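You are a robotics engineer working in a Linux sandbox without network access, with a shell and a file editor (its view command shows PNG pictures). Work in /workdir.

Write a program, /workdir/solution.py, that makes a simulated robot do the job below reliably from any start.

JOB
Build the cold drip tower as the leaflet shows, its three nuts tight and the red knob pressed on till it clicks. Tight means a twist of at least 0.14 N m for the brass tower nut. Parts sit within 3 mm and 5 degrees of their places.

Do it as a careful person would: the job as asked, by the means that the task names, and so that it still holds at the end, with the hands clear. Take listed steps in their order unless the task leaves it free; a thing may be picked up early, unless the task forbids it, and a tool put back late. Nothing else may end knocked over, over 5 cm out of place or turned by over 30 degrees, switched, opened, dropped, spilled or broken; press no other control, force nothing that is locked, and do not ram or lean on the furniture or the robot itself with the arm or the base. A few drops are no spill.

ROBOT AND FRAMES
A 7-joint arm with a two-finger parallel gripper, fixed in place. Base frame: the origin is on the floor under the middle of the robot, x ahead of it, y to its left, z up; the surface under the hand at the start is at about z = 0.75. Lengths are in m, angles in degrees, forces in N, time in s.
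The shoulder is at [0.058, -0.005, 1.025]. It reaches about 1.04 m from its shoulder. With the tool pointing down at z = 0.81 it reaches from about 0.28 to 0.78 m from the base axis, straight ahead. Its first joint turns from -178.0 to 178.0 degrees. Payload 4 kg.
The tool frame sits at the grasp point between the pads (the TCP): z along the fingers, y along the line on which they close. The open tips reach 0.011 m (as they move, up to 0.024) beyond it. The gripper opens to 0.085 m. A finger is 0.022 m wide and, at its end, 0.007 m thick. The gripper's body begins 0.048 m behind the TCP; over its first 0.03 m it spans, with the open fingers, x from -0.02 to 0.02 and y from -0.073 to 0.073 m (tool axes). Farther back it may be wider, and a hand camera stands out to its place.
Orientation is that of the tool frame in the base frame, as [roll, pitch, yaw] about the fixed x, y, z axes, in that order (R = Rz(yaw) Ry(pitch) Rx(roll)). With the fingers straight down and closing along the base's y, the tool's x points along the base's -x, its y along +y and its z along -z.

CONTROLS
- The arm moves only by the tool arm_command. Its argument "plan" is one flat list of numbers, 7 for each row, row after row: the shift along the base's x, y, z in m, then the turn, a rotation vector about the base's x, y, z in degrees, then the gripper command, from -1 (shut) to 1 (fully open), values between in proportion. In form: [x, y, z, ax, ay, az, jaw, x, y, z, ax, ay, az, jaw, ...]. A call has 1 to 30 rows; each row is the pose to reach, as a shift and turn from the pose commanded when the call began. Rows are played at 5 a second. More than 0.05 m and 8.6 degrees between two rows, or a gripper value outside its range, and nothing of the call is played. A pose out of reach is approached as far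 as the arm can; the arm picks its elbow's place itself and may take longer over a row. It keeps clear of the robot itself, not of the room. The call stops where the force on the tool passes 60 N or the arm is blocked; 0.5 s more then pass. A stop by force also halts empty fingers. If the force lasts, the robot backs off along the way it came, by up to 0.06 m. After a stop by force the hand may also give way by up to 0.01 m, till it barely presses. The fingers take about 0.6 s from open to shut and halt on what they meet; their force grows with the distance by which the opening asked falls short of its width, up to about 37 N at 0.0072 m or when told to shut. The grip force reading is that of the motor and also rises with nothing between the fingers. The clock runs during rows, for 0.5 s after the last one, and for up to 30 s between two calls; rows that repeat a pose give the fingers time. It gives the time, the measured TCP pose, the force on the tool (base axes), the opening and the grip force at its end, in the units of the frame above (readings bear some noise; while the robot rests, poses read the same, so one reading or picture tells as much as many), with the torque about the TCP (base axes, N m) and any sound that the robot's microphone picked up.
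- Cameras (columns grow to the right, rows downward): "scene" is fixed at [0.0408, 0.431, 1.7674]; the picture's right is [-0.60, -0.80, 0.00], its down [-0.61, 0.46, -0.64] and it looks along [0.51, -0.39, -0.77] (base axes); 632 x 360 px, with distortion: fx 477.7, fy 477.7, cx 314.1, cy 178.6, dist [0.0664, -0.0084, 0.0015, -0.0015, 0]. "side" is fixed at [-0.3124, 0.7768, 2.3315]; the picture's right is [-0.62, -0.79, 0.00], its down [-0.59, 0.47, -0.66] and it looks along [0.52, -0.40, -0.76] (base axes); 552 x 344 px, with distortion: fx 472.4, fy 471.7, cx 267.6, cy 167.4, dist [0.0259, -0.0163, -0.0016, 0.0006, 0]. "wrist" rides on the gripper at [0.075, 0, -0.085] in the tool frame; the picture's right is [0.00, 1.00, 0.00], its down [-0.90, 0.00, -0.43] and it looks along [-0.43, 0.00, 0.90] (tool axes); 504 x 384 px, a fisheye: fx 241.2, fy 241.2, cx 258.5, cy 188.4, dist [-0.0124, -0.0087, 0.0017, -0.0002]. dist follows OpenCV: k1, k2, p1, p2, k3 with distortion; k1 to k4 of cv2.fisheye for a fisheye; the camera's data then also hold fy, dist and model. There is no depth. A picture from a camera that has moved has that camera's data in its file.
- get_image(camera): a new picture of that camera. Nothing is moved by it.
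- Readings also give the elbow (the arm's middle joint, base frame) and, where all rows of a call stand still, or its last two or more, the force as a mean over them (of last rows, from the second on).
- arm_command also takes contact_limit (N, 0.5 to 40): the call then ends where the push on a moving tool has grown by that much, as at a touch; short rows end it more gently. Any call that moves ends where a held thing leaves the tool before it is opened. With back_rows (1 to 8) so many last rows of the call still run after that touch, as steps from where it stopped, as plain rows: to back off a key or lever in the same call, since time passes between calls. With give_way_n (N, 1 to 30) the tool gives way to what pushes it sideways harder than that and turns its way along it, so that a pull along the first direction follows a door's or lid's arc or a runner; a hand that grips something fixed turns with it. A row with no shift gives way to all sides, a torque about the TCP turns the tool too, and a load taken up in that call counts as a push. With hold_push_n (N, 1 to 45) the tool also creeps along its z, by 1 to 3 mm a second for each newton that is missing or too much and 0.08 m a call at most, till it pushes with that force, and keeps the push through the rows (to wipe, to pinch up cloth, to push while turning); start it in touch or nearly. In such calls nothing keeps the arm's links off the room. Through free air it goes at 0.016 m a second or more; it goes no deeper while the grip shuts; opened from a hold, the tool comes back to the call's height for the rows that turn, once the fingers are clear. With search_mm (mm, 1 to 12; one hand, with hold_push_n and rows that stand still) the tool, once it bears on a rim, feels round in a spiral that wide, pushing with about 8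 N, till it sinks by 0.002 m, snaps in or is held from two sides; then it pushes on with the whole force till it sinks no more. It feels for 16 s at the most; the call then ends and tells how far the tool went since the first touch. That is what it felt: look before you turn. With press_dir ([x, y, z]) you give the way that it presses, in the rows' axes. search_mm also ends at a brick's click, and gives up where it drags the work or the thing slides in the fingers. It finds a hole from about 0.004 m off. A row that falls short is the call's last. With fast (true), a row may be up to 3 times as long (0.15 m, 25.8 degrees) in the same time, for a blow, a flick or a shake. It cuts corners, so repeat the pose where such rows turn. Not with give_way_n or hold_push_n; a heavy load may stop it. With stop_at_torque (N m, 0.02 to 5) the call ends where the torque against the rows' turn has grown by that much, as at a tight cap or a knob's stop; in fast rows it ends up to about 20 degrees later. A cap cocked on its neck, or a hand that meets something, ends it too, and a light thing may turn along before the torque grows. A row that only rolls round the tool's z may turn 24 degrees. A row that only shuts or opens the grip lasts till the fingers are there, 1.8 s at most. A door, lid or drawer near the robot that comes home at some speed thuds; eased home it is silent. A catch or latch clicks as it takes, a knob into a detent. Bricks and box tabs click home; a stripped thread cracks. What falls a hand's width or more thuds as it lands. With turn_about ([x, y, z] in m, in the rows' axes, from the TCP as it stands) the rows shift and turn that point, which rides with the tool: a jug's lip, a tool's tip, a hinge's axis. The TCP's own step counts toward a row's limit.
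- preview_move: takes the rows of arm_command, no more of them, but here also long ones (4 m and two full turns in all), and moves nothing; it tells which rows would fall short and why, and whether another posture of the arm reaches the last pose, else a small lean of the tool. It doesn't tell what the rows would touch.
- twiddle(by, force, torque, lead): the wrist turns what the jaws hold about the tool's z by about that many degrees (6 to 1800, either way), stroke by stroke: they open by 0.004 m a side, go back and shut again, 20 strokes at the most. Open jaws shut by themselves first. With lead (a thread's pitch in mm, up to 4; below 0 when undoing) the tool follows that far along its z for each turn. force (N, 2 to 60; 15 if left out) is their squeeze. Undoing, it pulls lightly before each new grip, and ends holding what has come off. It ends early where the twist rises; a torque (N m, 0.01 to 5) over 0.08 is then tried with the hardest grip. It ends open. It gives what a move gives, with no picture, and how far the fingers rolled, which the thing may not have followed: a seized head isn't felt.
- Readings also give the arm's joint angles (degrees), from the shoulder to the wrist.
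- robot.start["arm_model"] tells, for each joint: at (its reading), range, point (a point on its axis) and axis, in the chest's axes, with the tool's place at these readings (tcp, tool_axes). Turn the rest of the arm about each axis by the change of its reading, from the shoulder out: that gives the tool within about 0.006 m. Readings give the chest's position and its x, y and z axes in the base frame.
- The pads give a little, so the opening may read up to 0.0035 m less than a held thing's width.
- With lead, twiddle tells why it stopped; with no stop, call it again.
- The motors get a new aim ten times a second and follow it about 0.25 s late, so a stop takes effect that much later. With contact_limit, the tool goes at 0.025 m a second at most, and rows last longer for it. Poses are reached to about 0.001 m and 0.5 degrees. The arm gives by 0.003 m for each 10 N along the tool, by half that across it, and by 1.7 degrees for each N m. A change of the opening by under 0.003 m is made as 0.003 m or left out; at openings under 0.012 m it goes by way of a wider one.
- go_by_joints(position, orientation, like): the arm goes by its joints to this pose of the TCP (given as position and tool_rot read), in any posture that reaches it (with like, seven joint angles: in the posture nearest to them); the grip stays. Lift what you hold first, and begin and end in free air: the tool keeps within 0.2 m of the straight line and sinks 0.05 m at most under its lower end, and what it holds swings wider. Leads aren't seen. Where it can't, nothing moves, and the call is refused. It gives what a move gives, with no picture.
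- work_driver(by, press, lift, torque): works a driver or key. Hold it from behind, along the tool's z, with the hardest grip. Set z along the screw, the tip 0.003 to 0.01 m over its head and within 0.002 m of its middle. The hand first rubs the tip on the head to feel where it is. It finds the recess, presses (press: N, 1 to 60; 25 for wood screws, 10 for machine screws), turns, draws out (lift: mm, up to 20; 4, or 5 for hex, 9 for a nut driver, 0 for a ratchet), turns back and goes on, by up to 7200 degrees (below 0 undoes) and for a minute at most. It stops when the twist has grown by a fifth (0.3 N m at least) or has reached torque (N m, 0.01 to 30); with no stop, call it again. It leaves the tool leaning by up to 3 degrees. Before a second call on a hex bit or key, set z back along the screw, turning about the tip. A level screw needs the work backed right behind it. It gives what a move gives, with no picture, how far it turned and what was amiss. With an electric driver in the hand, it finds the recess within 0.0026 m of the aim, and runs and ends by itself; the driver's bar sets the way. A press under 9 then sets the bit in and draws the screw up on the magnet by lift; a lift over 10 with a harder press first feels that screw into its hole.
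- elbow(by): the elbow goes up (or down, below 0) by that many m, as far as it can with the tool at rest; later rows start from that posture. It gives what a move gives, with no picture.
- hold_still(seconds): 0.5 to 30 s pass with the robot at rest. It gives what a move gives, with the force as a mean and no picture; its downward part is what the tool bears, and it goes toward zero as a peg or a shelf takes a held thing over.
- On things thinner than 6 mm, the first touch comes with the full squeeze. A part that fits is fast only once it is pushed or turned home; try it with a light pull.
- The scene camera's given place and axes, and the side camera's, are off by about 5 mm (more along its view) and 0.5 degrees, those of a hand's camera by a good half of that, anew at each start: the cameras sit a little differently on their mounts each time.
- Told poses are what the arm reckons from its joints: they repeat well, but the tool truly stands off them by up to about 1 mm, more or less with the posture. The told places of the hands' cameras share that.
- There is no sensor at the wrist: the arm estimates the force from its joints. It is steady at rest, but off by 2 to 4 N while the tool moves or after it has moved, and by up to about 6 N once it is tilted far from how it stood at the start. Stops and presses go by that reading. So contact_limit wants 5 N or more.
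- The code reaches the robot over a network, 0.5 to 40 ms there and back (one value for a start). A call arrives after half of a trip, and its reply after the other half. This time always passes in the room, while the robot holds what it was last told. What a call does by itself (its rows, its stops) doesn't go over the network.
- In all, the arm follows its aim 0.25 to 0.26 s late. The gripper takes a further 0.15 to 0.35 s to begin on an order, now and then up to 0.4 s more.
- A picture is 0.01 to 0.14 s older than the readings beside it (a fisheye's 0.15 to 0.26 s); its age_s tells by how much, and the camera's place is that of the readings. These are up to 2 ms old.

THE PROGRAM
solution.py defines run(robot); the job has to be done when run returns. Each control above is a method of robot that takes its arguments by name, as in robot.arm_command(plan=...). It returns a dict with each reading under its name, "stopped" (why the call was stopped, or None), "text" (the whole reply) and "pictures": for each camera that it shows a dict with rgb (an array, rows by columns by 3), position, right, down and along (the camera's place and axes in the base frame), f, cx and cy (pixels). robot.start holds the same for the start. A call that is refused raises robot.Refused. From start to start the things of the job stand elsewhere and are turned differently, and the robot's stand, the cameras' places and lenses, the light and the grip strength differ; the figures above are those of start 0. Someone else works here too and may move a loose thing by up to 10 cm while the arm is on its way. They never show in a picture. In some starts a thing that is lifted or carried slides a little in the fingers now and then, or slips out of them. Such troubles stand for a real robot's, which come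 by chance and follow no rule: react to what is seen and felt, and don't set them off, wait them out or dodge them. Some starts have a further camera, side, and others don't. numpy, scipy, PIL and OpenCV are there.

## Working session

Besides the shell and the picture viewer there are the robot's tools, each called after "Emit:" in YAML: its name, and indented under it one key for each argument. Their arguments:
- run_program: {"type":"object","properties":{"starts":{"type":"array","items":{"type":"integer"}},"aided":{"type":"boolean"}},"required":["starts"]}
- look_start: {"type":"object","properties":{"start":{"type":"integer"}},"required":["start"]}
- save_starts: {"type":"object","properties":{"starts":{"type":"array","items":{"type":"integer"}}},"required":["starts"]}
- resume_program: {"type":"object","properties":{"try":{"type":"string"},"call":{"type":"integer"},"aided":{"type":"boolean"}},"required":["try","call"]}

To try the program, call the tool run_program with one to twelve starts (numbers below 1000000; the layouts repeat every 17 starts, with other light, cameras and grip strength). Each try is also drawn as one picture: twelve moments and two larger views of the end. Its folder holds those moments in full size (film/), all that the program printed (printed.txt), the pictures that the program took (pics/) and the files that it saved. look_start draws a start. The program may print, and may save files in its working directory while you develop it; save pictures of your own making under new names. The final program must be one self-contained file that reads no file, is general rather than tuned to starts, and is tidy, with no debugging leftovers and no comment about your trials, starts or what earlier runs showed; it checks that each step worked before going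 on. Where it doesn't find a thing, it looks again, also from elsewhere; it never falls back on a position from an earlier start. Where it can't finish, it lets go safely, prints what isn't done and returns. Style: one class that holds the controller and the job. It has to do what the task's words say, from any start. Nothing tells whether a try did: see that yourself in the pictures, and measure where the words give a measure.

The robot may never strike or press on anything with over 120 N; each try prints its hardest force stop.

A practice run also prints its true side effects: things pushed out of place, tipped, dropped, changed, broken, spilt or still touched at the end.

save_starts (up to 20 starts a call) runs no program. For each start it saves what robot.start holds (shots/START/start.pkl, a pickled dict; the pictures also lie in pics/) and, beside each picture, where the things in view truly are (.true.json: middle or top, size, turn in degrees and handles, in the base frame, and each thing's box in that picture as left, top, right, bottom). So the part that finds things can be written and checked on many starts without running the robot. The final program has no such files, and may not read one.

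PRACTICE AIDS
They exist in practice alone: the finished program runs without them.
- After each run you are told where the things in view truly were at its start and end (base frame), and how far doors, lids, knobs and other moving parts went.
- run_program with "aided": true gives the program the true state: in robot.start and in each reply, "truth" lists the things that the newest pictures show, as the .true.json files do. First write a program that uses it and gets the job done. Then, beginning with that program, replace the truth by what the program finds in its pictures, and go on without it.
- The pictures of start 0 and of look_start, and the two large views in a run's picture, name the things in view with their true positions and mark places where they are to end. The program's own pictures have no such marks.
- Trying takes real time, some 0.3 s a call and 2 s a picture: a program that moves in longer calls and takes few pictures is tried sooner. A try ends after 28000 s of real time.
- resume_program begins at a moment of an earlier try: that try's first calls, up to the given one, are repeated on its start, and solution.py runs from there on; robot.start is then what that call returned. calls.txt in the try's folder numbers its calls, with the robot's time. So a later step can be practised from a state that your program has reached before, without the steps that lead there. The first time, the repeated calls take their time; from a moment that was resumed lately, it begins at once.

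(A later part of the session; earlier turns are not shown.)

```bash
cd /workdir && cat src/20_arm.py src/30_eye.py
```

```text
class TowerBuilder:
    """The controller of arm and camera, and the job."""

    def __init__(self, robot):
        self.robot = robot
        self.now = robot.start
        self.jaw = 1.0
        self.things, self.decoys = [], []
        self.base = self.rack = self.rods = self.held = self.grip = self.traced = self.line = None
        self.surveys, self.drags, self.calibrated, self.sounds = 0, 0, False, ""
        self.mishaps, self.faults = (RuntimeError, robot.Refused), []
        self.bare = self.top = None
        self.room = np.float32(ARM_ROOM - span(MAP))
        self.mount = np.zeros(6)
        model, chest = self.now["arm_model"], np.array(self.now["chest axes"]).T
        self.zero = np.radians(model["at"])
        self.limits = np.radians(model["range"])
        self.pivots = np.array(model["point"]) @ chest.T + self.now["chest position"]
        self.axes = unit(np.array(model["axis"]) @ chest.T)
        self.tool_at_zero = chest @ model["tcp"] + self.now["chest position"], chest @ np.array(model["tool_axes"]).T
        self.shoulder = at_height(self.pivots[0], self.pivots[1][2])

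    # ------------------------------------------------------------------ readings and plain moves

    @property
    def p(self):
        return np.array(self.now["position"])

    @property
    def R(self):
        return Rotation.from_euler("xyz", self.now["tool_rot"], degrees=True).as_matrix()

    @property
    def q(self):
        return np.radians(self.now["joint angles"])

    @property
    def width(self):
        return float(np.clip(self.now["opening"], 0, FULL_WIDTH))

    @property
    def force(self):
        return np.array(self.now["ft_force"])

    def take(self, reply):
        """Notes the readings of a reply; what is held moves with the tool."""
        self.now = reply
        self.sounds += str(reply.get("heard", ""))
        if self.held:
            self.held.R = self.R @ self.grip.R.T
            self.held.p = self.p - self.held.R @ self.grip.p

    def play(self, rows, **options):
        """Runs rows of shift and turn with the present grip; tells whether they all ran."""
        plan = [float(v) for row in rows for v in (*row, self.jaw)]
        self.take(self.robot.arm_command(plan=plan, **options))
        why = self.now["stopped"] or ""
        if "passed its limit" in why or "left the tool" in why:
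            raise RuntimeError(why)
        return not why and "out of reach" not in self.now["text"]

    def shift(self, by, twist=(0, 0, 0), step=0.03, **options):
        """Moves the tool in a straight line; tells whether it got there."""
        whole = np.concatenate([by, twist])
        count = int(max(1, np.ceil(np.linalg.norm(by) / step), np.ceil(np.linalg.norm(twist) / 6)))
        for done in range(0, count, 30):
            if not self.play([whole * (i + 1) / count for i in range(min(30, count - done))], **options):
                return False
        return True

    def move(self, p, R=None, **options):
        return self.shift(p - self.p, np.zeros(3) if R is None else turn_between(self.R, R), **options)

    def set_jaws(self, width):
        self.jaw = float(np.clip(2 * width / FULL_WIDTH - 1, -1, 1))
        self.play([np.zeros(6)] * 2)

    def rest(self):
        self.take(self.robot.hold_still(seconds=0.5))

    # ------------------------------------------------------------------ kinematics and clearance

    def forward(self, q):
        """TCP, tool axes, joint points and joint axes for a stack of postures."""
        R, t = np.tile(np.eye(3), (len(q), 1, 1)), np.zeros((len(q), 3))
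        points, axes = [], []
        for pivot, axis, angle in zip(self.pivots, self.axes, (q - self.zero).T):
            points.append(R @ pivot + t)
            axes.append(R @ axis)
            cross = np.cross(np.eye(3), axis)
            R = R @ (np.eye(3) + np.sin(angle)[:, None, None] * cross + (1 - np.cos(angle))[:, None, None] * (cross @ cross))
            t = points[-1] - R @ pivot
        return R @ self.tool_at_zero[0] + t, R @ self.tool_at_zero[1], np.stack(points, 1), np.stack(axes, 1)

    def elbow_up(self, p, R):
        """Rough postures for a stack of poses, with the arm in one upright plane."""
        upper, fore = np.linalg.norm(self.pivots[[3, 5]] - self.pivots[[1, 3]], axis=1)
        wrist = p - HAND_LENGTH * R[:, :, 2] - self.shoulder
        far = np.clip(np.linalg.norm(wrist, axis=1), 0.2, upper + fore - 0.002)
        q = np.zeros((len(p), 7))
        q[:, 0] = np.arctan2(wrist[:, 1], wrist[:, 0])
        q[:, 1] = np.arctan2(span(wrist), wrist[:, 2]) - np.arccos((upper ** 2 + far ** 2 - fore ** 2) / (2 * upper * far))
        q[:, 3] = np.arccos((far ** 2 - upper ** 2 - fore ** 2) / (2 * upper * fore))
        rest = Rotation.from_euler("ZY", np.c_[q[:, 0], q[:, 1] + q[:, 3]]).inv().as_matrix() @ (R * [-1, -1, 1])
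        q[:, 4] = -np.arctan(rest[:, 1, 2] / (rest[:, 0, 2] + 1e-9))
        q[:, 5] = np.arctan2(rest[:, 0, 2] * np.cos(q[:, 4]) - rest[:, 1, 2] * np.sin(q[:, 4]), rest[:, 2, 2])
        rest = Rotation.from_euler("ZY", np.c_[-q[:, 4], q[:, 5]]).inv().as_matrix() @ rest
        q[:, 6] = -np.arctan2(rest[:, 1, 0], rest[:, 0, 0])
        flipped = wrap(q * [1, 1, 1, 1, 1, -1, 1] + [0, 0, 0, 0, np.pi, 0, np.pi], 2 * np.pi)
        nearer = np.linalg.norm(flipped - self.q, axis=1) < np.linalg.norm(q - self.q, axis=1)
        fits = np.all(np.abs(flipped[:, [4, 6]]) < np.radians([135, 155]), 1)
        return np.where((fits & (nearer | (np.abs(q[:, 6]) > np.radians(165))))[:, None], flipped, q)

    @staticmethod
    def jacobian(tcp, points, axes):
        return np.concatenate([np.cross(axes, tcp[:, None] - points), 0.3 * axes], 2)

    def agility(self, q):
        """How far a stack of postures is from those in which the tool cannot go every way."""
        tcp, _, points, axes = self.forward(q)
        return np.linalg.svd(self.jacobian(tcp, points, axes), compute_uv=False)[:, -1]

    def inverse(self, p, R, q=None):
        """Postures for a stack of poses, followed up from q if given, and which of them are usable."""
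        q = self.elbow_up(p, R) if q is None else q
        for _ in range(8):
            tcp, axes_now, points, axes = self.forward(q)
            error = np.hstack([p - tcp, 0.3 * np.radians(turn_between(axes_now, R))])
            J = self.jacobian(tcp, points, axes)
            step = (J @ np.linalg.solve(np.swapaxes(J, 1, 2) @ J + 1e-4 * np.eye(6), error[..., None]))[..., 0]
            q = q + step * np.minimum(1, 0.3 / (np.abs(step).max(1, keepdims=True) + 1e-9))
        spare = np.degrees(np.minimum(q - self.limits[:, 0], self.limits[:, 1] - q))
        usable = (np.linalg.norm(error, axis=1) < 0.5 * MM) & np.all(spare > [5, 5, 5, 4, 6, 3, 6], 1)
        return q, usable & (q[:, 3] > np.radians(14)) & (span(points[:, 5] - self.shoulder) > 0.2)

    def columns(self, skip=()):
        """Everything that stands about, as upright cylinders (x, y, radius, top)."""
        standing = [thing for thing in self.things if not any(thing is other for other in (*skip, self.held))]
        return np.vstack([np.zeros((0, 4))] + [columns_of(thing) for thing in standing])

    def clearance(self, q, spheres, columns, landing=False):
        """Least distance from spheres in the tool frame, and from the forearm, to the surroundings.

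        For the end of a way straight down (landing), what stays wholly under the hand does not count."""
        tcp, R, joints, _ = self.forward(q)
        forearm = joints[:, [3]] + np.linspace(0, 1, 8)[:, None] * (joints[:, [5]] - joints[:, [3]])
        centres = np.float32(np.concatenate([tcp[:, None] + spheres[:, :3] @ np.swapaxes(R, 1, 2), forearm], 1))
        radii = np.float32(np.concatenate([spheres[:, 3], np.full(8, 0.055)]))
        lowest = (centres[..., 2] - radii).min(1)
        gap = np.where(landing & (lowest > TABLE + LEAST_GAP), 1, lowest - TABLE)
        gap = np.minimum(gap, (lookup(self.room, cell_of(centres)) - radii).min(1))
        for x, y, radius, top in np.float32(columns):
            near = (lowest < top + (0.5 * MM if landing else 0.05)) & (span(tcp - (x, y, 0)) < 0.45)
            out = np.hypot(centres[near, :, 0] - x, centres[near, :, 1] - y) - radius
            over = centres[near, :, 2] - top
            apart = np.where((out > 0) & (over > 0), np.hypot(out, over), np.maximum(out, over))
            gap[near] = np.minimum(gap[near], (apart - radii).min(1))
        return gap

    def load_shape(self):
        """The hand as it is, with what it holds."""
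        spheres = hand_shape(self.width)
        if self.held:
            load = spheres_of(self.held.kind)
            load[:, :3] = (load[:, :3] - self.grip.p) @ self.grip.R
            spheres = np.vstack([spheres, load])
        return spheres

    def climb(self, q, height, sidestep=np.zeros(3)):
        """Postures that lead from q straight up to this height, drawn in only as far as the reach asks."""
        p, R = (v[0] for v in self.forward(q[None])[:2])
        route = [q]
        for z in np.linspace(p[2], height, int(np.ceil((height - p[2]) / 0.04)) + 1)[1:] if height > p[2] else ():
            wrist = at_height(p, z) + sidestep * min((z - p[2]) / 0.1, 1) - HAND_LENGTH * R[:, 2] - self.shoulder
            distance = np.clip(span(wrist), 0.23, np.sqrt(max(0.725 ** 2 - wrist[2] ** 2, 0.08)))
            goal = self.shoulder + at_height(wrist * distance / span(wrist), wrist[2]) + HAND_LENGTH * R[:, 2]
            route.append(self.within_limits(self.inverse(goal[None], R[None], route[-1][None])[0][0]))
        return route

    def within_limits(self, q):
        return np.clip(q, self.limits[:, 0] + 0.03, self.limits[:, 1] - 0.03)

    @staticmethod
    def filled_in(route, pitch):
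        legs = [np.linspace(a, b, int(np.abs(b - a).max() / pitch) + 2)[1:] for a, b in zip(route, route[1:])]
        return np.vstack([route[0], *legs])

    def route_margin(self, route, spheres, columns):
        """By how much a route of postures keeps more distance than is wanted, at its worst place."""
        path = self.filled_in(route, 0.04)
        gap, tcp = self.clearance(path, spheres, columns), self.forward(path)[0]
        from_ends = [min(0.6 * gap[end], gap[end] - MM) + 0.04 * np.abs(path - path[end]).max(1) for end in (0, -1)]
        wanted = np.minimum(0.025, np.minimum(*from_ends))
        agility = self.agility(path)
        stiff = agility.min() - min(LEAST_AGILITY, *agility[[0, -1]]) * 0.7
        return min((gap - wanted).min(), span(tcp - self.shoulder).min() - 0.2, 0.3 * stiff)

    def routes(self, goal):
        """Routes to a posture, the plainest first: over the top, then also with sidesteps or the arm drawn in."""
        chance = np.random.default_rng(0)
        for attempt, (first, second) in itertools.product(range(16), ROUTE_HEIGHTS):
            sidesteps = chance.normal(0, 0.07, (2, 3)) * [1, 1, 0] * (attempt % 4 > 1)
            up, down = self.climb(self.q, first, sidesteps[0]), self.climb(goal, second, sidesteps[1])
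            drawn_in = (up[-1] + down[-1]) / 2 + chance.normal([0, -0.2, 0, 0.4, 0, 0, 0], [0.4, 0.3, 0, 0.3, 0, 0, 0])
            yield up + [self.within_limits(drawn_in)] * (attempt % 2) + down[::-1]

    def travel(self, goal):
        """Goes to a posture, over or round whatever stands in the way."""
        spheres, columns, best = self.load_shape(), self.columns(), (-1, None)
        for route in self.routes(goal):
            best = max(best, (self.route_margin(route, spheres, columns), route), key=lambda entry: entry[0])
            if best[0] >= 0:
                break
        if best[0] < -0.012:
            raise RuntimeError("there is no free way for the arm")
        self.follow(best[1], spheres, columns)

    def follow(self, route, spheres, columns):
        """Takes the tool along a route; where the arm has room, its elbow is brought back to the route too."""
        path = self.filled_in(route, 0.01)
        tcp, R = self.forward(path)[:2]
        pace = np.maximum(np.linalg.norm(np.diff(tcp, axis=0), axis=1) / 0.035,
                          np.linalg.norm(turn_between(R[:-1], R[1:]), axis=1) / 6)
        rows = np.append(np.flatnonzero(np.diff(np.cumsum(pace) // 1)), len(path) - 1)
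        for part in np.array_split(rows, len(rows) // 18 + 1):
            self.play(np.hstack([tcp[part] - self.p, turn_between(self.R, R[part])]))
            if self.now["stopped"]:
                raise RuntimeError("the arm was stopped on its way: %s" % self.now["stopped"])
            wanted = path[part[-1]]
            elbows = self.forward(np.array([self.q, wanted]))[2][:, 3]
            astray = np.linalg.norm(self.p - tcp[part[-1]]) > 0.01 or np.linalg.norm(turn_between(self.R, R[part[-1]])) > 4
            if astray or np.linalg.norm(elbows[0] - elbows[1]) > 0.09:
                has_room = self.clearance(np.linspace(self.q, wanted, 12), spheres, columns).min() > 0.02
                if not (has_room and self.go_by_joints(wanted)) and astray:
                    raise RuntimeError("the arm could not follow its way")

    def go_by_joints(self, q):
        tcp, R = (v[0] for v in self.forward(q[None])[:2])
        try:
            self.take(self.robot.go_by_joints(
                position=tcp.tolist(), orientation=Rotation.from_matrix(R).as_euler("xyz", degrees=True).tolist(),
                like=np.degrees(q).tolist()))
        except self.robot.Refused:
            return False
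        return True

    # ------------------------------------------------------------------ seeing

    def look(self):
        """A wrist picture with its camera; its mask is 0 on the hand, 1 on its load and 2 elsewhere."""
        self.rest()
        picture = self.robot.get_image(camera="wrist")["pictures"]["wrist"]
        axes = Rotation.from_matrix(np.array([picture[key] for key in ("right", "down", "along")]).T).as_matrix()
        view = remounted(Record(
            image=cv2.GaussianBlur(np.asarray(picture["rgb"], np.float32), (0, 0), 0.6), R=axes,
            eye=np.array(picture["position"]), f=np.array([picture["f"], picture["fy"]]),
            centre=np.array([picture["cx"], picture["cy"]]), dist=list(picture["dist"])), self.mount)
        view.mask = np.zeros(view.image.shape[:2], np.uint8)
        cv2.circle(view.mask, view.centre.astype(int).tolist(), int(1.02 * view.f[0]), 2, -1)
        for value, spheres in ((1, self.load_shape()), (0, hand_shape(self.width))):
            rays = spheres[:, :3] @ self.R.T + self.p - view.eye
            ahead = rays @ view.R[:, 2] > 0.02
            sizes = spheres[:, 3] / np.linalg.norm(rays, axis=1) * view.f[0] + 3
            for pixel, size in zip(project(view, view.eye + rays)[ahead], sizes[ahead]):
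                cv2.circle(view.mask, pixel.round().astype(int).tolist(), int(size), value, -1)
        view.mask[:3] = 0
        view.field = edge_field(view.image, view.mask > 0)
        return view

    def in_sight(self, view, points, pixels, group):
        """Which points of a group are hidden neither by the hand nor by anything opaque."""
        if group[0] is self.held:
            return lookup(view.mask, pixels[None], cv2.INTER_NEAREST)[0] > 0
        columns = self.columns([thing for thing in self.things if thing.kind.glass or slant_of(thing) > 0.05])
        rays, offsets = (view.eye - points)[:, None], columns[:, :2] - points[:, None, :2]
        below_top = np.minimum((columns[:, 3] - 2.5 * MM - points[:, 2:]) / np.maximum(rays[..., 2], MM), 1)
        nearest = np.minimum(np.maximum((offsets * rays[..., :2]).sum(2) / (span(rays) ** 2 + 1e-9), 0), below_top)
        hidden = (below_top > 0) & (span(offsets - nearest[..., None] * rays[..., :2]) < columns[:, 2] - 1.5 * MM)
        return (lookup(view.mask, pixels[None], cv2.INTER_NEAREST)[0] == 2) & ~hidden.any(1)

    def outline_of(self, group):
        return turned(self.traced, self.held.R) if group[0] is self.held else joint_outline(group)

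    def agreement(self, group, views, motions=np.zeros((1, 6))):
        """How well the group's outline, after each motion, runs along edges in the views: 1 at best."""
        outline, total, count = self.outline_of(group), np.zeros(len(motions)), np.zeros(len(motions))
        for view in views:
            points, pixels, _, facing = trace(view, outline, group[0].p[None], np.eye(3)[None])
            seen = facing[0] & self.in_sight(view, points[0], pixels[0], group) | (np.abs(motions[:, 3:]).max() > 30)
            for batch in np.array_split(np.arange(len(motions)), len(motions) // 100 + 1) if seen.any() else ():
                poses = group[0].p + motions[batch, :3], turn(motions[batch, 3:])
                _, pixels, normals, facing = trace(view, outline[seen], *poses)
                facing &= lookup(view.mask, pixels, cv2.INTER_NEAREST) > (group[0] is not self.held)
                (cos, sin), (u, v) = np.moveaxis(lookup(view.field, pixels), 2, 0), np.moveaxis(normals, 2, 0)
                total[batch] += (facing * (cos * (u * u - v * v) + sin * 2 * u * v)).sum(1)
                count[batch] += facing.sum(1)
        return total / (count + 6)

    def search(self, group, views, *ranges):
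        """Moves the group to the best place on a grid; each range is a largest motion and a number of steps."""
        shares = np.array(list(itertools.product(*[np.arange(-steps, steps + 1) / steps for _, steps in ranges])))
        motions = shares @ np.array([motion for motion, _ in ranges])
        merit = self.agreement(group, views, motions) - 0.02 * np.linalg.norm(shares, axis=1)
        displace(group, motions[merit.argmax()])

    def fit(self, groups, views, freedom, reaches=(2.5, 1.5, 1.25), calibrate=False):
        """Moves each group till its outline lies on the edges in the views; can also move the camera's mount.

        The rows of freedom are the motions that a group may have, each as large as is likely."""
        n, trials = len(freedom), np.vstack([np.zeros(6), freedom / 100])
        moved = np.zeros(n * len(groups) + 6)
        for reach in reaches:
            slopes, gaps, weights = [np.zeros((0, len(moved)))], [[]], [[]]
            for (i, group), view in itertools.product(enumerate(groups), views):
                poses = group[0].p + trials[:, :3], turn(trials[:, 3:])
                points, pixels, normals, facing = trace(view, self.outline_of(group), *poses)
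                seen = facing[0] & self.in_sight(view, points[0], pixels[0], group)
                if not seen.any():
                    continue
                points, pixels, normals = points[0, seen], pixels[:, seen], normals[0, seen]
                slope = np.zeros((len(points), len(moved)))
                slope[:, n * i:n * i + n] = 100 * ((pixels[1:] - pixels[0]) * normals).sum(2).T
                for k, change in enumerate(MOUNT_DOUBT / 100 if calibrate else ()):
                    slope[:, k - 6] = 100 * ((project(remounted(view, change), points) - pixels[0]) * normals).sum(1)
                gap, weight = nearest_edges(view, pixels[0], normals, reach)
                slopes.append(slope), gaps.append(gap), weights.append(weight)
            J, gap, weight, step = np.vstack(slopes), np.hstack(gaps), np.hstack(weights), 0 * moved
            for _ in range(6):
                trusted = J.T * weight / (1 + ((gap - J @ step) / (0.3 * reach)) ** 2)
                step = np.linalg.solve(trusted @ J + np.eye(len(moved)), trusted @ gap - moved)
            moved += step
            for i, group in enumerate(groups):
                displace(group, step[n * i:n * i + n] @ freedom)
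            if calibrate:
                self.mount = self.mount + step[-6:] @ MOUNT_DOUBT
                views[:] = [remounted(view, step[-6:] @ MOUNT_DOUBT) for view in views]

    def from_above(self, views, z):
        """Each view redrawn on the map at this height: the map's window, the picture, and where it is valid."""
        for view in views:
            column, row = ((view.eye - MAP[0, 0])[:2] / CELL).astype(int)
            half = int(1.35 * (view.eye[2] - z) / CELL)
            window = np.s_[max(row - half, 0):row + half, max(column - half, 0):column + half]
            pixels = project(view, MAP[window] + UP * z)
            mask = cv2.erode(lookup(view.mask, pixels, cv2.INTER_NEAREST), np.ones((3, 3)))
            slant = span(MAP[window] - view.eye) / (view.eye[2] - z)
            yield window, lookup(view.image, pixels), np.float32((mask == 2) * np.clip(1.4 - slant, 0, 1))

    def edge_map(self, views, levels, z, gap, normal):
        """For each cell of the map, how well edges at this height run along a figure with its middle there.

        The figure is given for each cell of PATCH by its gap to the outline and the angle of the outline's normal."""
        z = round(z / (3 * MM)) * 3 * MM
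        if z not in levels:
            sums = np.zeros((*MAP.shape[:2], 3), np.float32)
            for window, image, weight in self.from_above(views, z):
                sums[window] += np.dstack([edge_field(image, weight > 0) * weight[..., None], weight])
            levels[z] = sums[..., :2] / (sums[..., 2:] + 0.3)
        band, angle = np.exp(-(gap / CELL / 0.8) ** 2), np.radians(2 * normal)
        return sum(cv2.filter2D(levels[z][..., k], -1, band * wave / band.sum())
                   for k, wave in enumerate((np.cos(angle), np.sin(angle))))

    def ring_map(self, kind, views, levels, foot):
        """For each cell of the map, how well the kind's circles would run along edges if it stood there this high."""
        return np.mean([self.edge_map(views, levels, foot + height, span(PATCH) - radius, bearing(PATCH))
                        for radius, height in kind.rings], 0)

    def peaks(self, likely, count, apart):
        """The cells at which a map is highest, each some way off the others."""
        for _ in range(count):
            cell = np.unravel_index(likely.argmax(), likely.shape)
            self.paint(likely, [(*MAP[cell][:2], 0, 0)], apart, -1)
            yield cell

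    def tint(self, thing, views):
        """Brightness, redness and yellowness of a thing's face, as logarithms against the table round it."""
        face = thing.p + thing.kind.face[:, :3] @ thing.R.T
        around = at_height(thing.p, TABLE) + (thing.kind.radius + 0.012) * level(np.arange(0, 360, 10))
        tints = []
        for view in views:
            shades = []
            for points in (face, around):
                pixels = project(view, points)
                seen = self.in_sight(view, points, pixels, [thing])
                if seen.mean() > 0.5:
                    shades.append(np.median(np.log(lookup(view.image, pixels[None])[0, seen] + 12) @ OPPONENTS, 0))
            if len(shades) == 2 and span(thing.p - view.eye) < view.eye[2] - TABLE:
                tints.append(shades[0] - shades[1])
        without_glare = sorted(tints, key=lambda tint: tint[0])[:len(tints) // 2 + 1]
        return np.median(without_glare, 0) if tints else np.zeros(3)

    def map_table(self, views):
        """Finds the bare table by its colour, and from it the top's extent and the room that the arm has."""
        layers = [(window, np.log(cv2.blur(image, (3, 3)) + 12) @ np.float32([[-1, 1], [2, -1], [-1, 0]]), weight)
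                  for window, image, weight in self.from_above(views, TABLE)]
        near_base = span(MAP - self.base.p) < 0.25
        usual = np.median(np.vstack([hues[near_base[window] & (weight > 0.3)] for window, hues, weight in layers]), 0)
        votes = np.zeros(MAP.shape[:2])
        for window, hues, weight in layers:
            green, red = np.moveaxis(hues - usual, 2, 0)
            votes[window] += weight * np.where((green > -0.1) & (red < 0.22), 1, -0.6)
        self.bare = cv2.medianBlur(np.uint8(votes > 0), 5)
        self.paint(self.bare, self.columns(), 0.012)
        outlines, _ = cv2.findContours(cv2.morphologyEx(self.bare, cv2.MORPH_OPEN, np.ones((7, 7))), cv2.RETR_EXTERNAL,
                                       cv2.CHAIN_APPROX_SIMPLE)
        top = cv2.drawContours(0 * self.bare, [max(outlines, key=cv2.contourArea)], 0, 1, -1)
        self.top = cv2.morphologyEx(top, cv2.MORPH_CLOSE, cv2.getStructuringElement(cv2.MORPH_ELLIPSE, (61, 61)))
        ways, distances = level(np.arange(0, 360, 0.25)), np.arange(0.2, 1.3, CELL)
        on_top = lookup(self.top, cell_of(self.shoulder + ways[:, None] * distances[:, None]), cv2.INTER_NEAREST) > 0
        beyond = np.maximum.accumulate(on_top, 1) & ~on_top & (distances > ARM_ROOM)
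        ends = np.where(beyond.any(1), distances[beyond.argmax(1)], ARM_ROOM)
        room = cv2.fillPoly(0 * top, [cell_of(self.shoulder + ways * ends[:, None]).round().astype(np.int32)], 1)
        self.room = cv2.distanceTransform(room, cv2.DIST_L2, 5) * CELL

    @staticmethod
    def paint(cells, columns, margin, value=1):
        for x, y, radius, _ in columns:
            cv2.circle(cells, cell_of(np.array([x, y])).round().astype(int).tolist(), int((radius + margin) / CELL), value, -1)

    def merit(self, thing, views):
        """How much a thing looks like its kind, by its edges and its tint."""
        off = 0 if thing.kind.tint is None else np.abs(self.tint(thing, views) - thing.kind.tint) - thing.kind.tint_spread
        return self.agreement([thing], views)[0] - 1.5 * np.maximum(off, 0).sum()

    @staticmethod
    def nearest(views, spot, count=8):
        return sorted(views, key=lambda view: span(view.eye - spot))[:count]

    def fitted(self, part, spot, views):
        """A part of this kind, fitted to the nearest views of a spot on the table."""
        thing = Record(kind=part, p=at_height(spot, part.stands_at), R=np.eye(3), placed=False)
        near = self.nearest(views, spot)
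        if part.three_armed:
            self.search([thing], near, ([0, 0, 0, 0, 0, 60], 60))
        self.fit([[thing]], near, ON_TABLE)
        thing.merit = self.merit(thing, near) - 0.2 * sum(
            decoy.kind is part and span(decoy.p - thing.p) < 0.015 for decoy in self.decoys)
        return thing

    def find(self, parts, views, levels):
        """Adds as many parts of these kinds as are missing and show, from the places where their rings stand out."""
        found = []
        for part in filter(self.missing, parts):
            likely = self.ring_map(part, views, levels, part.stands_at) * (1 if part is BASE else self.top)
            self.paint(likely, self.columns(), 0.7 * part.solids[0, 2], -1)
            cells = self.peaks(likely, part.count + 3 + len(parts), max(part.radius, 0.02))
            found += [self.fitted(part, MAP[cell], views) for cell in cells]
        for thing in sorted(found, key=lambda thing: -thing.merit):
            columns = self.columns()
            apart = np.all(span(columns[:, :2] - thing.p[:2]) > columns[:, 2] + 0.5 * thing.kind.solids[0, 2])
            if apart and thing.merit > thing.kind.least_merit and self.missing(thing.kind):
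                self.things.append(thing)

    def align(self, group, views, reach=5 * MM):
        """Fits a group that stands within this reach of where it was; tells how well it fits."""
        steps = 5 if reach <= 5 * MM else int(reach / 1.5 / MM)
        ranges = [([reach, 0, 0, 0, 0, 0], steps), ([0, reach, 0, 0, 0, 0], steps)]
        self.search(group, views, *ranges, *[([0, 0, 0, 0, 0, 0.6 * reach / MM], steps // 2)] * group[0].kind.three_armed)
        self.fit([group], views, ON_TABLE)
        return self.agreement(group, views)[0]

    def note_grip(self):
        self.grip = Record(p=(self.p - self.held.p) @ self.held.R, R=self.held.R.T @ self.R, cost=0)

    def trace_load(self, view):
        """Notes the edges of the part that has just been gripped, exactly where they show."""
        part = self.held
        outline = turned(part.kind.outline, part.R)
        points, pixels, normals, facing = (v[0] for v in trace(view, outline, part.p[None], np.eye(3)[None]))
        gap, weight = nearest_edges(view, pixels, normals, 1.5)
        side = 0.1 * MM * unit(np.cross(outline[:, 3:6], points - view.eye))
        points = points + side * (gap / ((project(view, points + side) - pixels) * normals).sum(1))[:, None]
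        clear = facing & (weight > 0.3) & self.in_sight(view, points, pixels, [part])
        self.traced = np.hstack([(points - part.p) @ part.R, part.kind.outline[:, 3:6], 0 * outline[:, 6:]])[clear]

    def find_in_hand(self, view):
        """Measures how the held part sits in the fingers, where it may have slid or turned."""
        part, (x, y, z) = self.held, self.R.T
        pads = self.p + z * (tip_reach(self.width) - part.kind.grip_depth / 2)

        def swing(axis, degrees):
            return np.r_[np.cross(axis * np.radians(degrees), part.p - pads), axis * degrees]

        across, down = np.r_[np.cross(y, part.R[:, 2]) * MM, 0, 0, 0], np.r_[-part.R[:, 2] * MM, 0, 0, 0]
        slips = np.array(list(itertools.product(np.arange(-1, 13, 0.5), range(-8, 9) if part.kind.three_armed else [0])))
        motions = np.vstack([slips @ [down, swing(UP, 1)], np.outer(np.arange(-2.5, 2.6, 0.25), across)])
        merit = self.agreement([part], [view], motions)
        if merit.max() > merit[:len(slips)][np.abs(slips).max(1) <= 1].max() + 0.065:
            displace([part], motions[merit.argmax()])
        freedom = [0.3 * across, 0.5 * down, np.r_[0.2 * MM * y, 0, 0, 0], swing(y, 0.5)]
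        freedom += [swing(UP, 1), swing(x, 0.3)] * part.kind.three_armed
        self.fit([[part]], [view], np.array(freedom))
        self.note_grip()
```

```bash
cd /workdir && cat src/35_survey.py src/36_fallen.py
```

```text
    # ------------------------------------------------------------------ finding the parts

    def loose(self, part):
        return [thing for thing in self.things if thing.kind is part and not thing.placed]

    def tower(self):
        return [thing for thing in self.things if thing.placed]

    def tour(self, poses):
        """Views from those of these poses (place, heading, lean) that the arm can take, higher up if need be."""
        views = []
        for p, heading, lean in poses:
            q, usable = self.inverse(p + np.outer([0, 0.05, 0.1], UP), aim(np.full(3, heading), lean))
            usable &= self.clearance(q, self.load_shape(), self.columns()) > 0.03
            if usable.any():
                self.travel(q[usable.argmax()])
                views.append(self.look())
        return views

    def arc(self, distance, headings, lean):
        return self.tour([(at_height(self.shoulder + distance * level(heading), 1.08), heading, lean) for heading in headings])

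    def missing(self, part):
        return part.count - sum(thing.kind is part for thing in self.things)

    def find_tower(self, views):
        """Finds the base, near its last place or anywhere else; whatever has been built on it goes with it."""
        others, tower, self.things = self.things, self.tower(), []
        self.find([BASE], views, {})
        found, self.things = self.things, others
        if not tower:
            if not found:
                raise RuntimeError("the base is not to be seen")
            self.things = tower = found
            self.base, self.base.placed = found[0], True
        best = -1, None, None
        for guess in [Record(**vars(self.base)), *found]:
            self.put_tower(guess.p, guess.R)
            near = self.nearest(views, guess.p, 3)
            best = max(best, (self.align(tower, near, 10 * MM), self.base.p, self.base.R), key=lambda entry: entry[0])
        self.put_tower(*best[1:])
        if best[0] < LEAST_MERIT / 2:
            raise RuntimeError("the tower is not to be seen")

    def put_tower(self, p, R):
        displace(self.tower(), np.r_[p - self.base.p, 0, 0, wrap(bearing(R[:, 0]) - bearing(self.base.R[:, 0]), 120)])

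    def views_of_tower(self):
        heading = bearing(self.base.p - self.shoulder)
        over = at_height(self.base.p - 0.12 * level(heading), self.tower_top() + 0.07)
        return self.tour([(over + side * level(heading + 90), heading, 10) for side in (-0.1, 0, 0.1)])

    def find_rack(self, views):
        """Finds the rack by its six pillars, and by the needle at one of its ends."""
        spots = np.array([thing.p for thing in self.loose(PILLAR)])
        if len(spots) < PILLAR.count or span(spots - spots.mean(0)).max() > 0.065:
            raise RuntimeError("the rack is not to be seen")
        middle = spots.mean(0)
        ends = middle + np.outer([NEEDLE_SPOT, -NEEDLE_SPOT], np.linalg.svd(spots - middle)[2][0])
        needle = max((self.fitted(NEEDLE, end, views) for end in ends), key=lambda thing: thing.merit)
        self.rack = Record(kind=RACK, p=at_height(middle, TABLE), R=turn(UP * bearing(needle.p - middle)), placed=False)

    def survey(self):
        """Looks over the whole table, from other places each time, and finds all that is not in the tower yet."""
        offset, lean = (0, 12, -10, 6, -14)[self.surveys % 5], (25, 15, 30)[self.surveys % 3]
        self.surveys += 1
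        self.set_jaws(FULL_WIDTH)
        views, levels, fresh = self.arc(0.37, np.arange(-105, 76, 30) + offset, lean), {}, not self.calibrated
        self.find_tower(views)
        self.fit([self.tower()], views, ON_TABLE, (6, 4, 3, 2, 1.5), calibrate=fresh)
        self.map_table(views)
        views += self.arc(0.51, bearing(self.base.p - self.shoulder) + np.arange(60, -61, -20) + offset, lean)
        self.things = self.tower()
        self.fit([self.tower()], views, ON_TABLE, (6, 4, 3, 2, 1.5), calibrate=fresh)
        self.map_table(views)
        self.find([PILLAR], views, levels)
        if not self.rack:
            self.find_rack(views)
            ahead = bearing(self.rack.p - self.shoulder)
            views += self.tour([(at_height(self.rack.p, 0.91), ahead + side, 0) for side in (-110, 0, 110)])
        if self.missing(NEEDLE):
            needle = self.fitted(NEEDLE, self.rack.p + NEEDLE_SPOT * self.rack.R[:, 0], views)
            self.things += [needle] * bool(needle.merit > NEEDLE.least_merit)
        self.things.append(self.rack)
        for parts in LOOKALIKES:
            self.find(parts, views, levels)
        apart = [[thing] for thing in self.things if not thing.placed and thing is not self.rack]
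        self.fit([self.tower(), *apart], views, ON_TABLE, (3, 2, 1.5, 1.25), calibrate=fresh)
        self.map_table(views)
        self.calibrated = True

    def resting_guesses(self, part, views, levels, near):
        """Likely poses for a part that has fallen on the table, the rack or the base; a slender one may lie."""
        yaws = np.arange(0, 180, 5.0)
        for floor in FLOORS:
            for cell in self.peaks(self.ring_map(part, views, levels, floor) * near, 2, 0.02) if len(part.rings) else ():
                thing = Record(kind=part, p=at_height(MAP[cell], floor), R=np.eye(3), placed=False)
                if part.three_armed:
                    self.search([thing], self.nearest(views, thing.p), ([0, 0, 0, 0, 0, 60], 30))
                yield thing
            if part in SLENDER:
                z, gaps = floor + part.width / 2, (stick_gap(part, yaw) for yaw in yaws)
                maps = np.dstack([self.edge_map(views, levels, z, gap, yaw + 90) for gap, yaw in zip(gaps, yaws)])
                for cell, end in itertools.product(self.peaks(maps.max(2) * near, 4, 0.025), (0, 180)):
                    R = lying(yaws[maps[cell].argmax()] + end)
                    yield Record(kind=part, p=at_height(MAP[cell], z) - R[:, 2] * part.height / 2, R=R, placed=False)

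    def settle(self, thing, views, doubt):
        """Fits a thing that may rest at any height and slant, by ever finer trials of chance about its middle."""
        chance = np.random.default_rng(0)
        for scale in np.geomspace(doubt, 0.3, 6):
            motions = np.vstack([np.zeros(6), chance.normal(0, scale, (200, 6)) @ ANY_WAY])
            motions[:, :3] += np.outer(motions[:, :3] @ thing.R[:, 2], thing.R[:, 2]) * slant_of(thing)
            motions[:, :3] -= np.cross(np.radians(motions[:, 3:]), middle_of(thing) - thing.p)
            displace([thing], motions[self.agreement([thing], views, motions).argmax()])
        self.fit([[thing]], views, ANY_WAY)
        thing.merit = self.agreement([thing], views)[0]
```

```bash
cd /workdir && cat src/40_plan.py
```

```text
    # ------------------------------------------------------------------ choosing grips and places

    def tower_top(self):
        return max(columns_of(thing)[:, 3].max() for thing in self.tower())

    def seat_of(self, task):
        """Where the task's part is to end as the tower stands now, and how high over that it clears the tower."""
        support = [thing for thing in self.tower() if thing.kind is task.on][-1]
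        p = support.p if task.rod is None else self.base.p + self.base.R @ self.rods[task.rod]
        return Record(p=at_height(p, task.seat), R=self.base.R, entry=task.entry, rise=self.tower_top() + 0.012 - task.seat,
                      support=support, around=[support] if task.kind is FILTER else [])

    @staticmethod
    def spot_for(part, p, R):
        """A place for a part on the table or in the rack, like those of seat_of."""
        peg = 0.028 if part.stands_at > TABLE else 0
        return Record(p=at_height(p, part.stands_at), R=R, entry=part.stands_at + peg, support=None, around=[],
                      rise=0.055 if peg else part.height - part.grip_height + 0.04)

    def stations(self, part, place, grips, spare, columns, watched=False):
        """For each grip, the best turn of the hand about a part at this place, for a way straight down to it.

        For a part that is watched, nothing should stand between it and the camera."""
        turns = place.R @ turn(np.outer(part.turns, UP))
        p = np.vstack([place.p + turns @ grip.p for grip in grips])
        R = np.vstack([turns @ grip.R for grip in grips])
        low, usable = self.inverse(p, R)
        high, agility = low, self.agility(low)
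        for height in np.linspace(0, place.rise, int(place.rise / 0.06) + 2)[1:]:
            high, good = self.inverse(p + UP * height, R, high)
            usable, agility = usable & good, np.minimum(agility, self.agility(high))
        gap = np.where(usable & (agility > 0.7 * LEAST_AGILITY), 0.012, -1.0)
        for width in (min(part.width + spare, FULL_WIDTH), part.width):
            free = gap > -0.005
            if free.any():
                gap[free] = np.minimum(gap[free], self.clearance(low[free], hand_shape(width), columns, True))
        merit, free, liked = gap.copy(), gap > LEAST_GAP, 0
        if watched and free.any():
            blind = self.clearance(low[free], SIGHT_LINE, columns) < 0
            merit[free] -= 0.8 * blind * (gap[free] - LEAST_GAP)
            liked = (0, 0, 45, -45)[self.surveys % 4]
        sideways = np.abs(wrap(bearing(R[:, :, 1]) + 90 - bearing(p - self.shoulder) - liked))
        merit -= 0.02 * MM * sideways + 0.2 * np.maximum(1.6 * LEAST_AGILITY - agility, 0)
        best = merit.reshape(len(grips), -1).argmax(1) + len(turns) * np.arange(len(grips))
        return [Record(p=p[i], R=R[i], q=high[i], rise=place.rise, gap=gap[i], merit=merit[i], grip=grip)
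                for i, grip in zip(best, grips)]

    def choose(self, things, grips, goal):
        """The thing and the hand's station over it that leave most room both there and at the goal, or None."""
        part, choices = things[0].kind, []
        ends = self.stations(part, goal, grips, PLACE_SPARE, self.columns(goal.around + things * (len(things) == 1)))
        ends = [end for end in ends if end.gap > LEAST_GAP]
        for thing in things if ends else ():
            starts = self.stations(part, self.spot_for(part, thing.p, thing.R), [end.grip for end in ends], PICK_SPARE,
                                   self.columns([thing]), watched=True)
            choices += [(min(start.merit, end.merit) + 0.2 * (start.merit + end.merit) - end.grip.cost, thing, start)
                        for start, end in zip(starts, ends) if start.gap > LEAST_GAP]
        return max(choices, key=lambda choice: choice[0])[1:] if choices else None

    def space(self, columns):
        """For each cell of the map, how far the table is bare around it."""
        bare = self.bare & self.top
        self.paint(bare, columns, 0, 0)
        return cv2.distanceTransform(bare, cv2.DIST_L2, 5) * CELL

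    def free_spot(self, thing, keep_clear):
        """A place for a part where the table is bare and the hand has room all round."""
        columns = self.columns([thing])
        columns[:, 2] += 0.25 * (columns[:, 3] - TABLE)
        merit = np.minimum(self.space([*columns, *keep_clear]) - thing.kind.radius, 0.06)
        merit -= 0.4 * np.maximum(np.abs(span(MAP - self.shoulder) - 0.5) - 0.08, 0) + 0.01 * span(MAP - thing.p)
        spot = MAP[np.unravel_index(merit.argmax(), merit.shape)]
        swung = turn(UP * (bearing(spot - self.shoulder) - bearing(thing.p - self.shoulder)))
        return self.spot_for(thing.kind, spot, swung @ thing.R)

    def way_left(self, space):
        """For each cell of the map, how far the base would have to go from there to stand near enough."""
        free = np.uint8(space > BASE.radius + 0.02)
        reached, left = free * (span(MAP - self.shoulder) < BASE_DISTANCE), np.zeros(free.shape, np.float32)
        for _ in range(40):
            left += 5 * CELL * (1 - reached)
            reached = cv2.dilate(reached, cv2.getStructuringElement(cv2.MORPH_ELLIPSE, (11, 11))) & free
        return left

    def hauls(self):
        """Straight drags by one of its rods that bring the base nearer, the best first."""
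        space, found = self.space(columns_of(self.rack)), []
        left, lengths = self.way_left(space), np.arange(0.02, 0.25, 0.005)
        for rod, veer in itertools.product(bearing(self.base.R[:, 0]) + THIRDS, range(-60, 61, 10)):
            path = self.base.p + np.outer(lengths, level(rod + veer))
            width = BASE.radius + 0.008 + 0.3 * lengths * abs(np.sin(np.radians(veer)))
            blocked = np.maximum.accumulate(lookup(space, cell_of(path)[None])[0] < width)
            cost = lengths + 5 * lookup(left, cell_of(path)[None])[0] + 2 * blocked
            lane = np.c_[path[:, :2], width, 0 * width][:cost.argmin() + 1]
            in_way = [thing for thing in self.things if thing.kind in ON_THE_TABLE and any(
                np.any(span(lane - column) < lane[:, 2] + column[2]) for column in columns_of(thing))]
            if cost.min() < 2:
                found.append(Record(rod=self.base.p + ROD_CIRCLE * level(rod), shift=path[cost.argmin()] - self.base.p,
                                    in_way=in_way, lane=lane + [0, 0, 0.04, 0],
                                    cost=cost.min() + 0.05 * len(in_way) + 0.5 * MM * abs(veer)))
        return sorted(found, key=lambda haul: haul.cost)

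    def station_for_haul(self, haul):
        """Where to grip the rod so that the hand is free all the way, while the base swings in behind it."""
        others, own = self.columns([self.base, *haul.in_way]), columns_of(self.base)
        own = own[span(own - [*haul.rod[:2], 0, 0]) > MM]
        columns = [others - [*haul.shift[:2] * share, 0, 0] for share in np.linspace(0, 1, 6)]
        for angle in np.linspace(0, wrap(bearing(haul.shift) - bearing(haul.rod - self.base.p)), 4):
            columns.append(np.c_[(own[:, :2] - haul.rod[:2]) @ turn(UP * angle)[:2, :2].T + haul.rod[:2], own[:, 2:]])
        grips, R = grips_for(ROD, (60, 68, 55)), turn(UP * bearing(haul.shift))
        starts = self.stations(ROD, Record(p=haul.rod, R=R, rise=0.23), grips, ROD_SPARE, np.vstack(columns))
        ends = self.stations(ROD, Record(p=haul.rod + haul.shift, R=R, rise=0.23), grips, ROD_SPARE, [])
        for start, end in zip(starts, ends):
            start.gap, start.merit = min(start.gap, end.gap), min(start.merit, end.merit)
        return max(starts, key=lambda station: station.merit - station.grip.cost)
```

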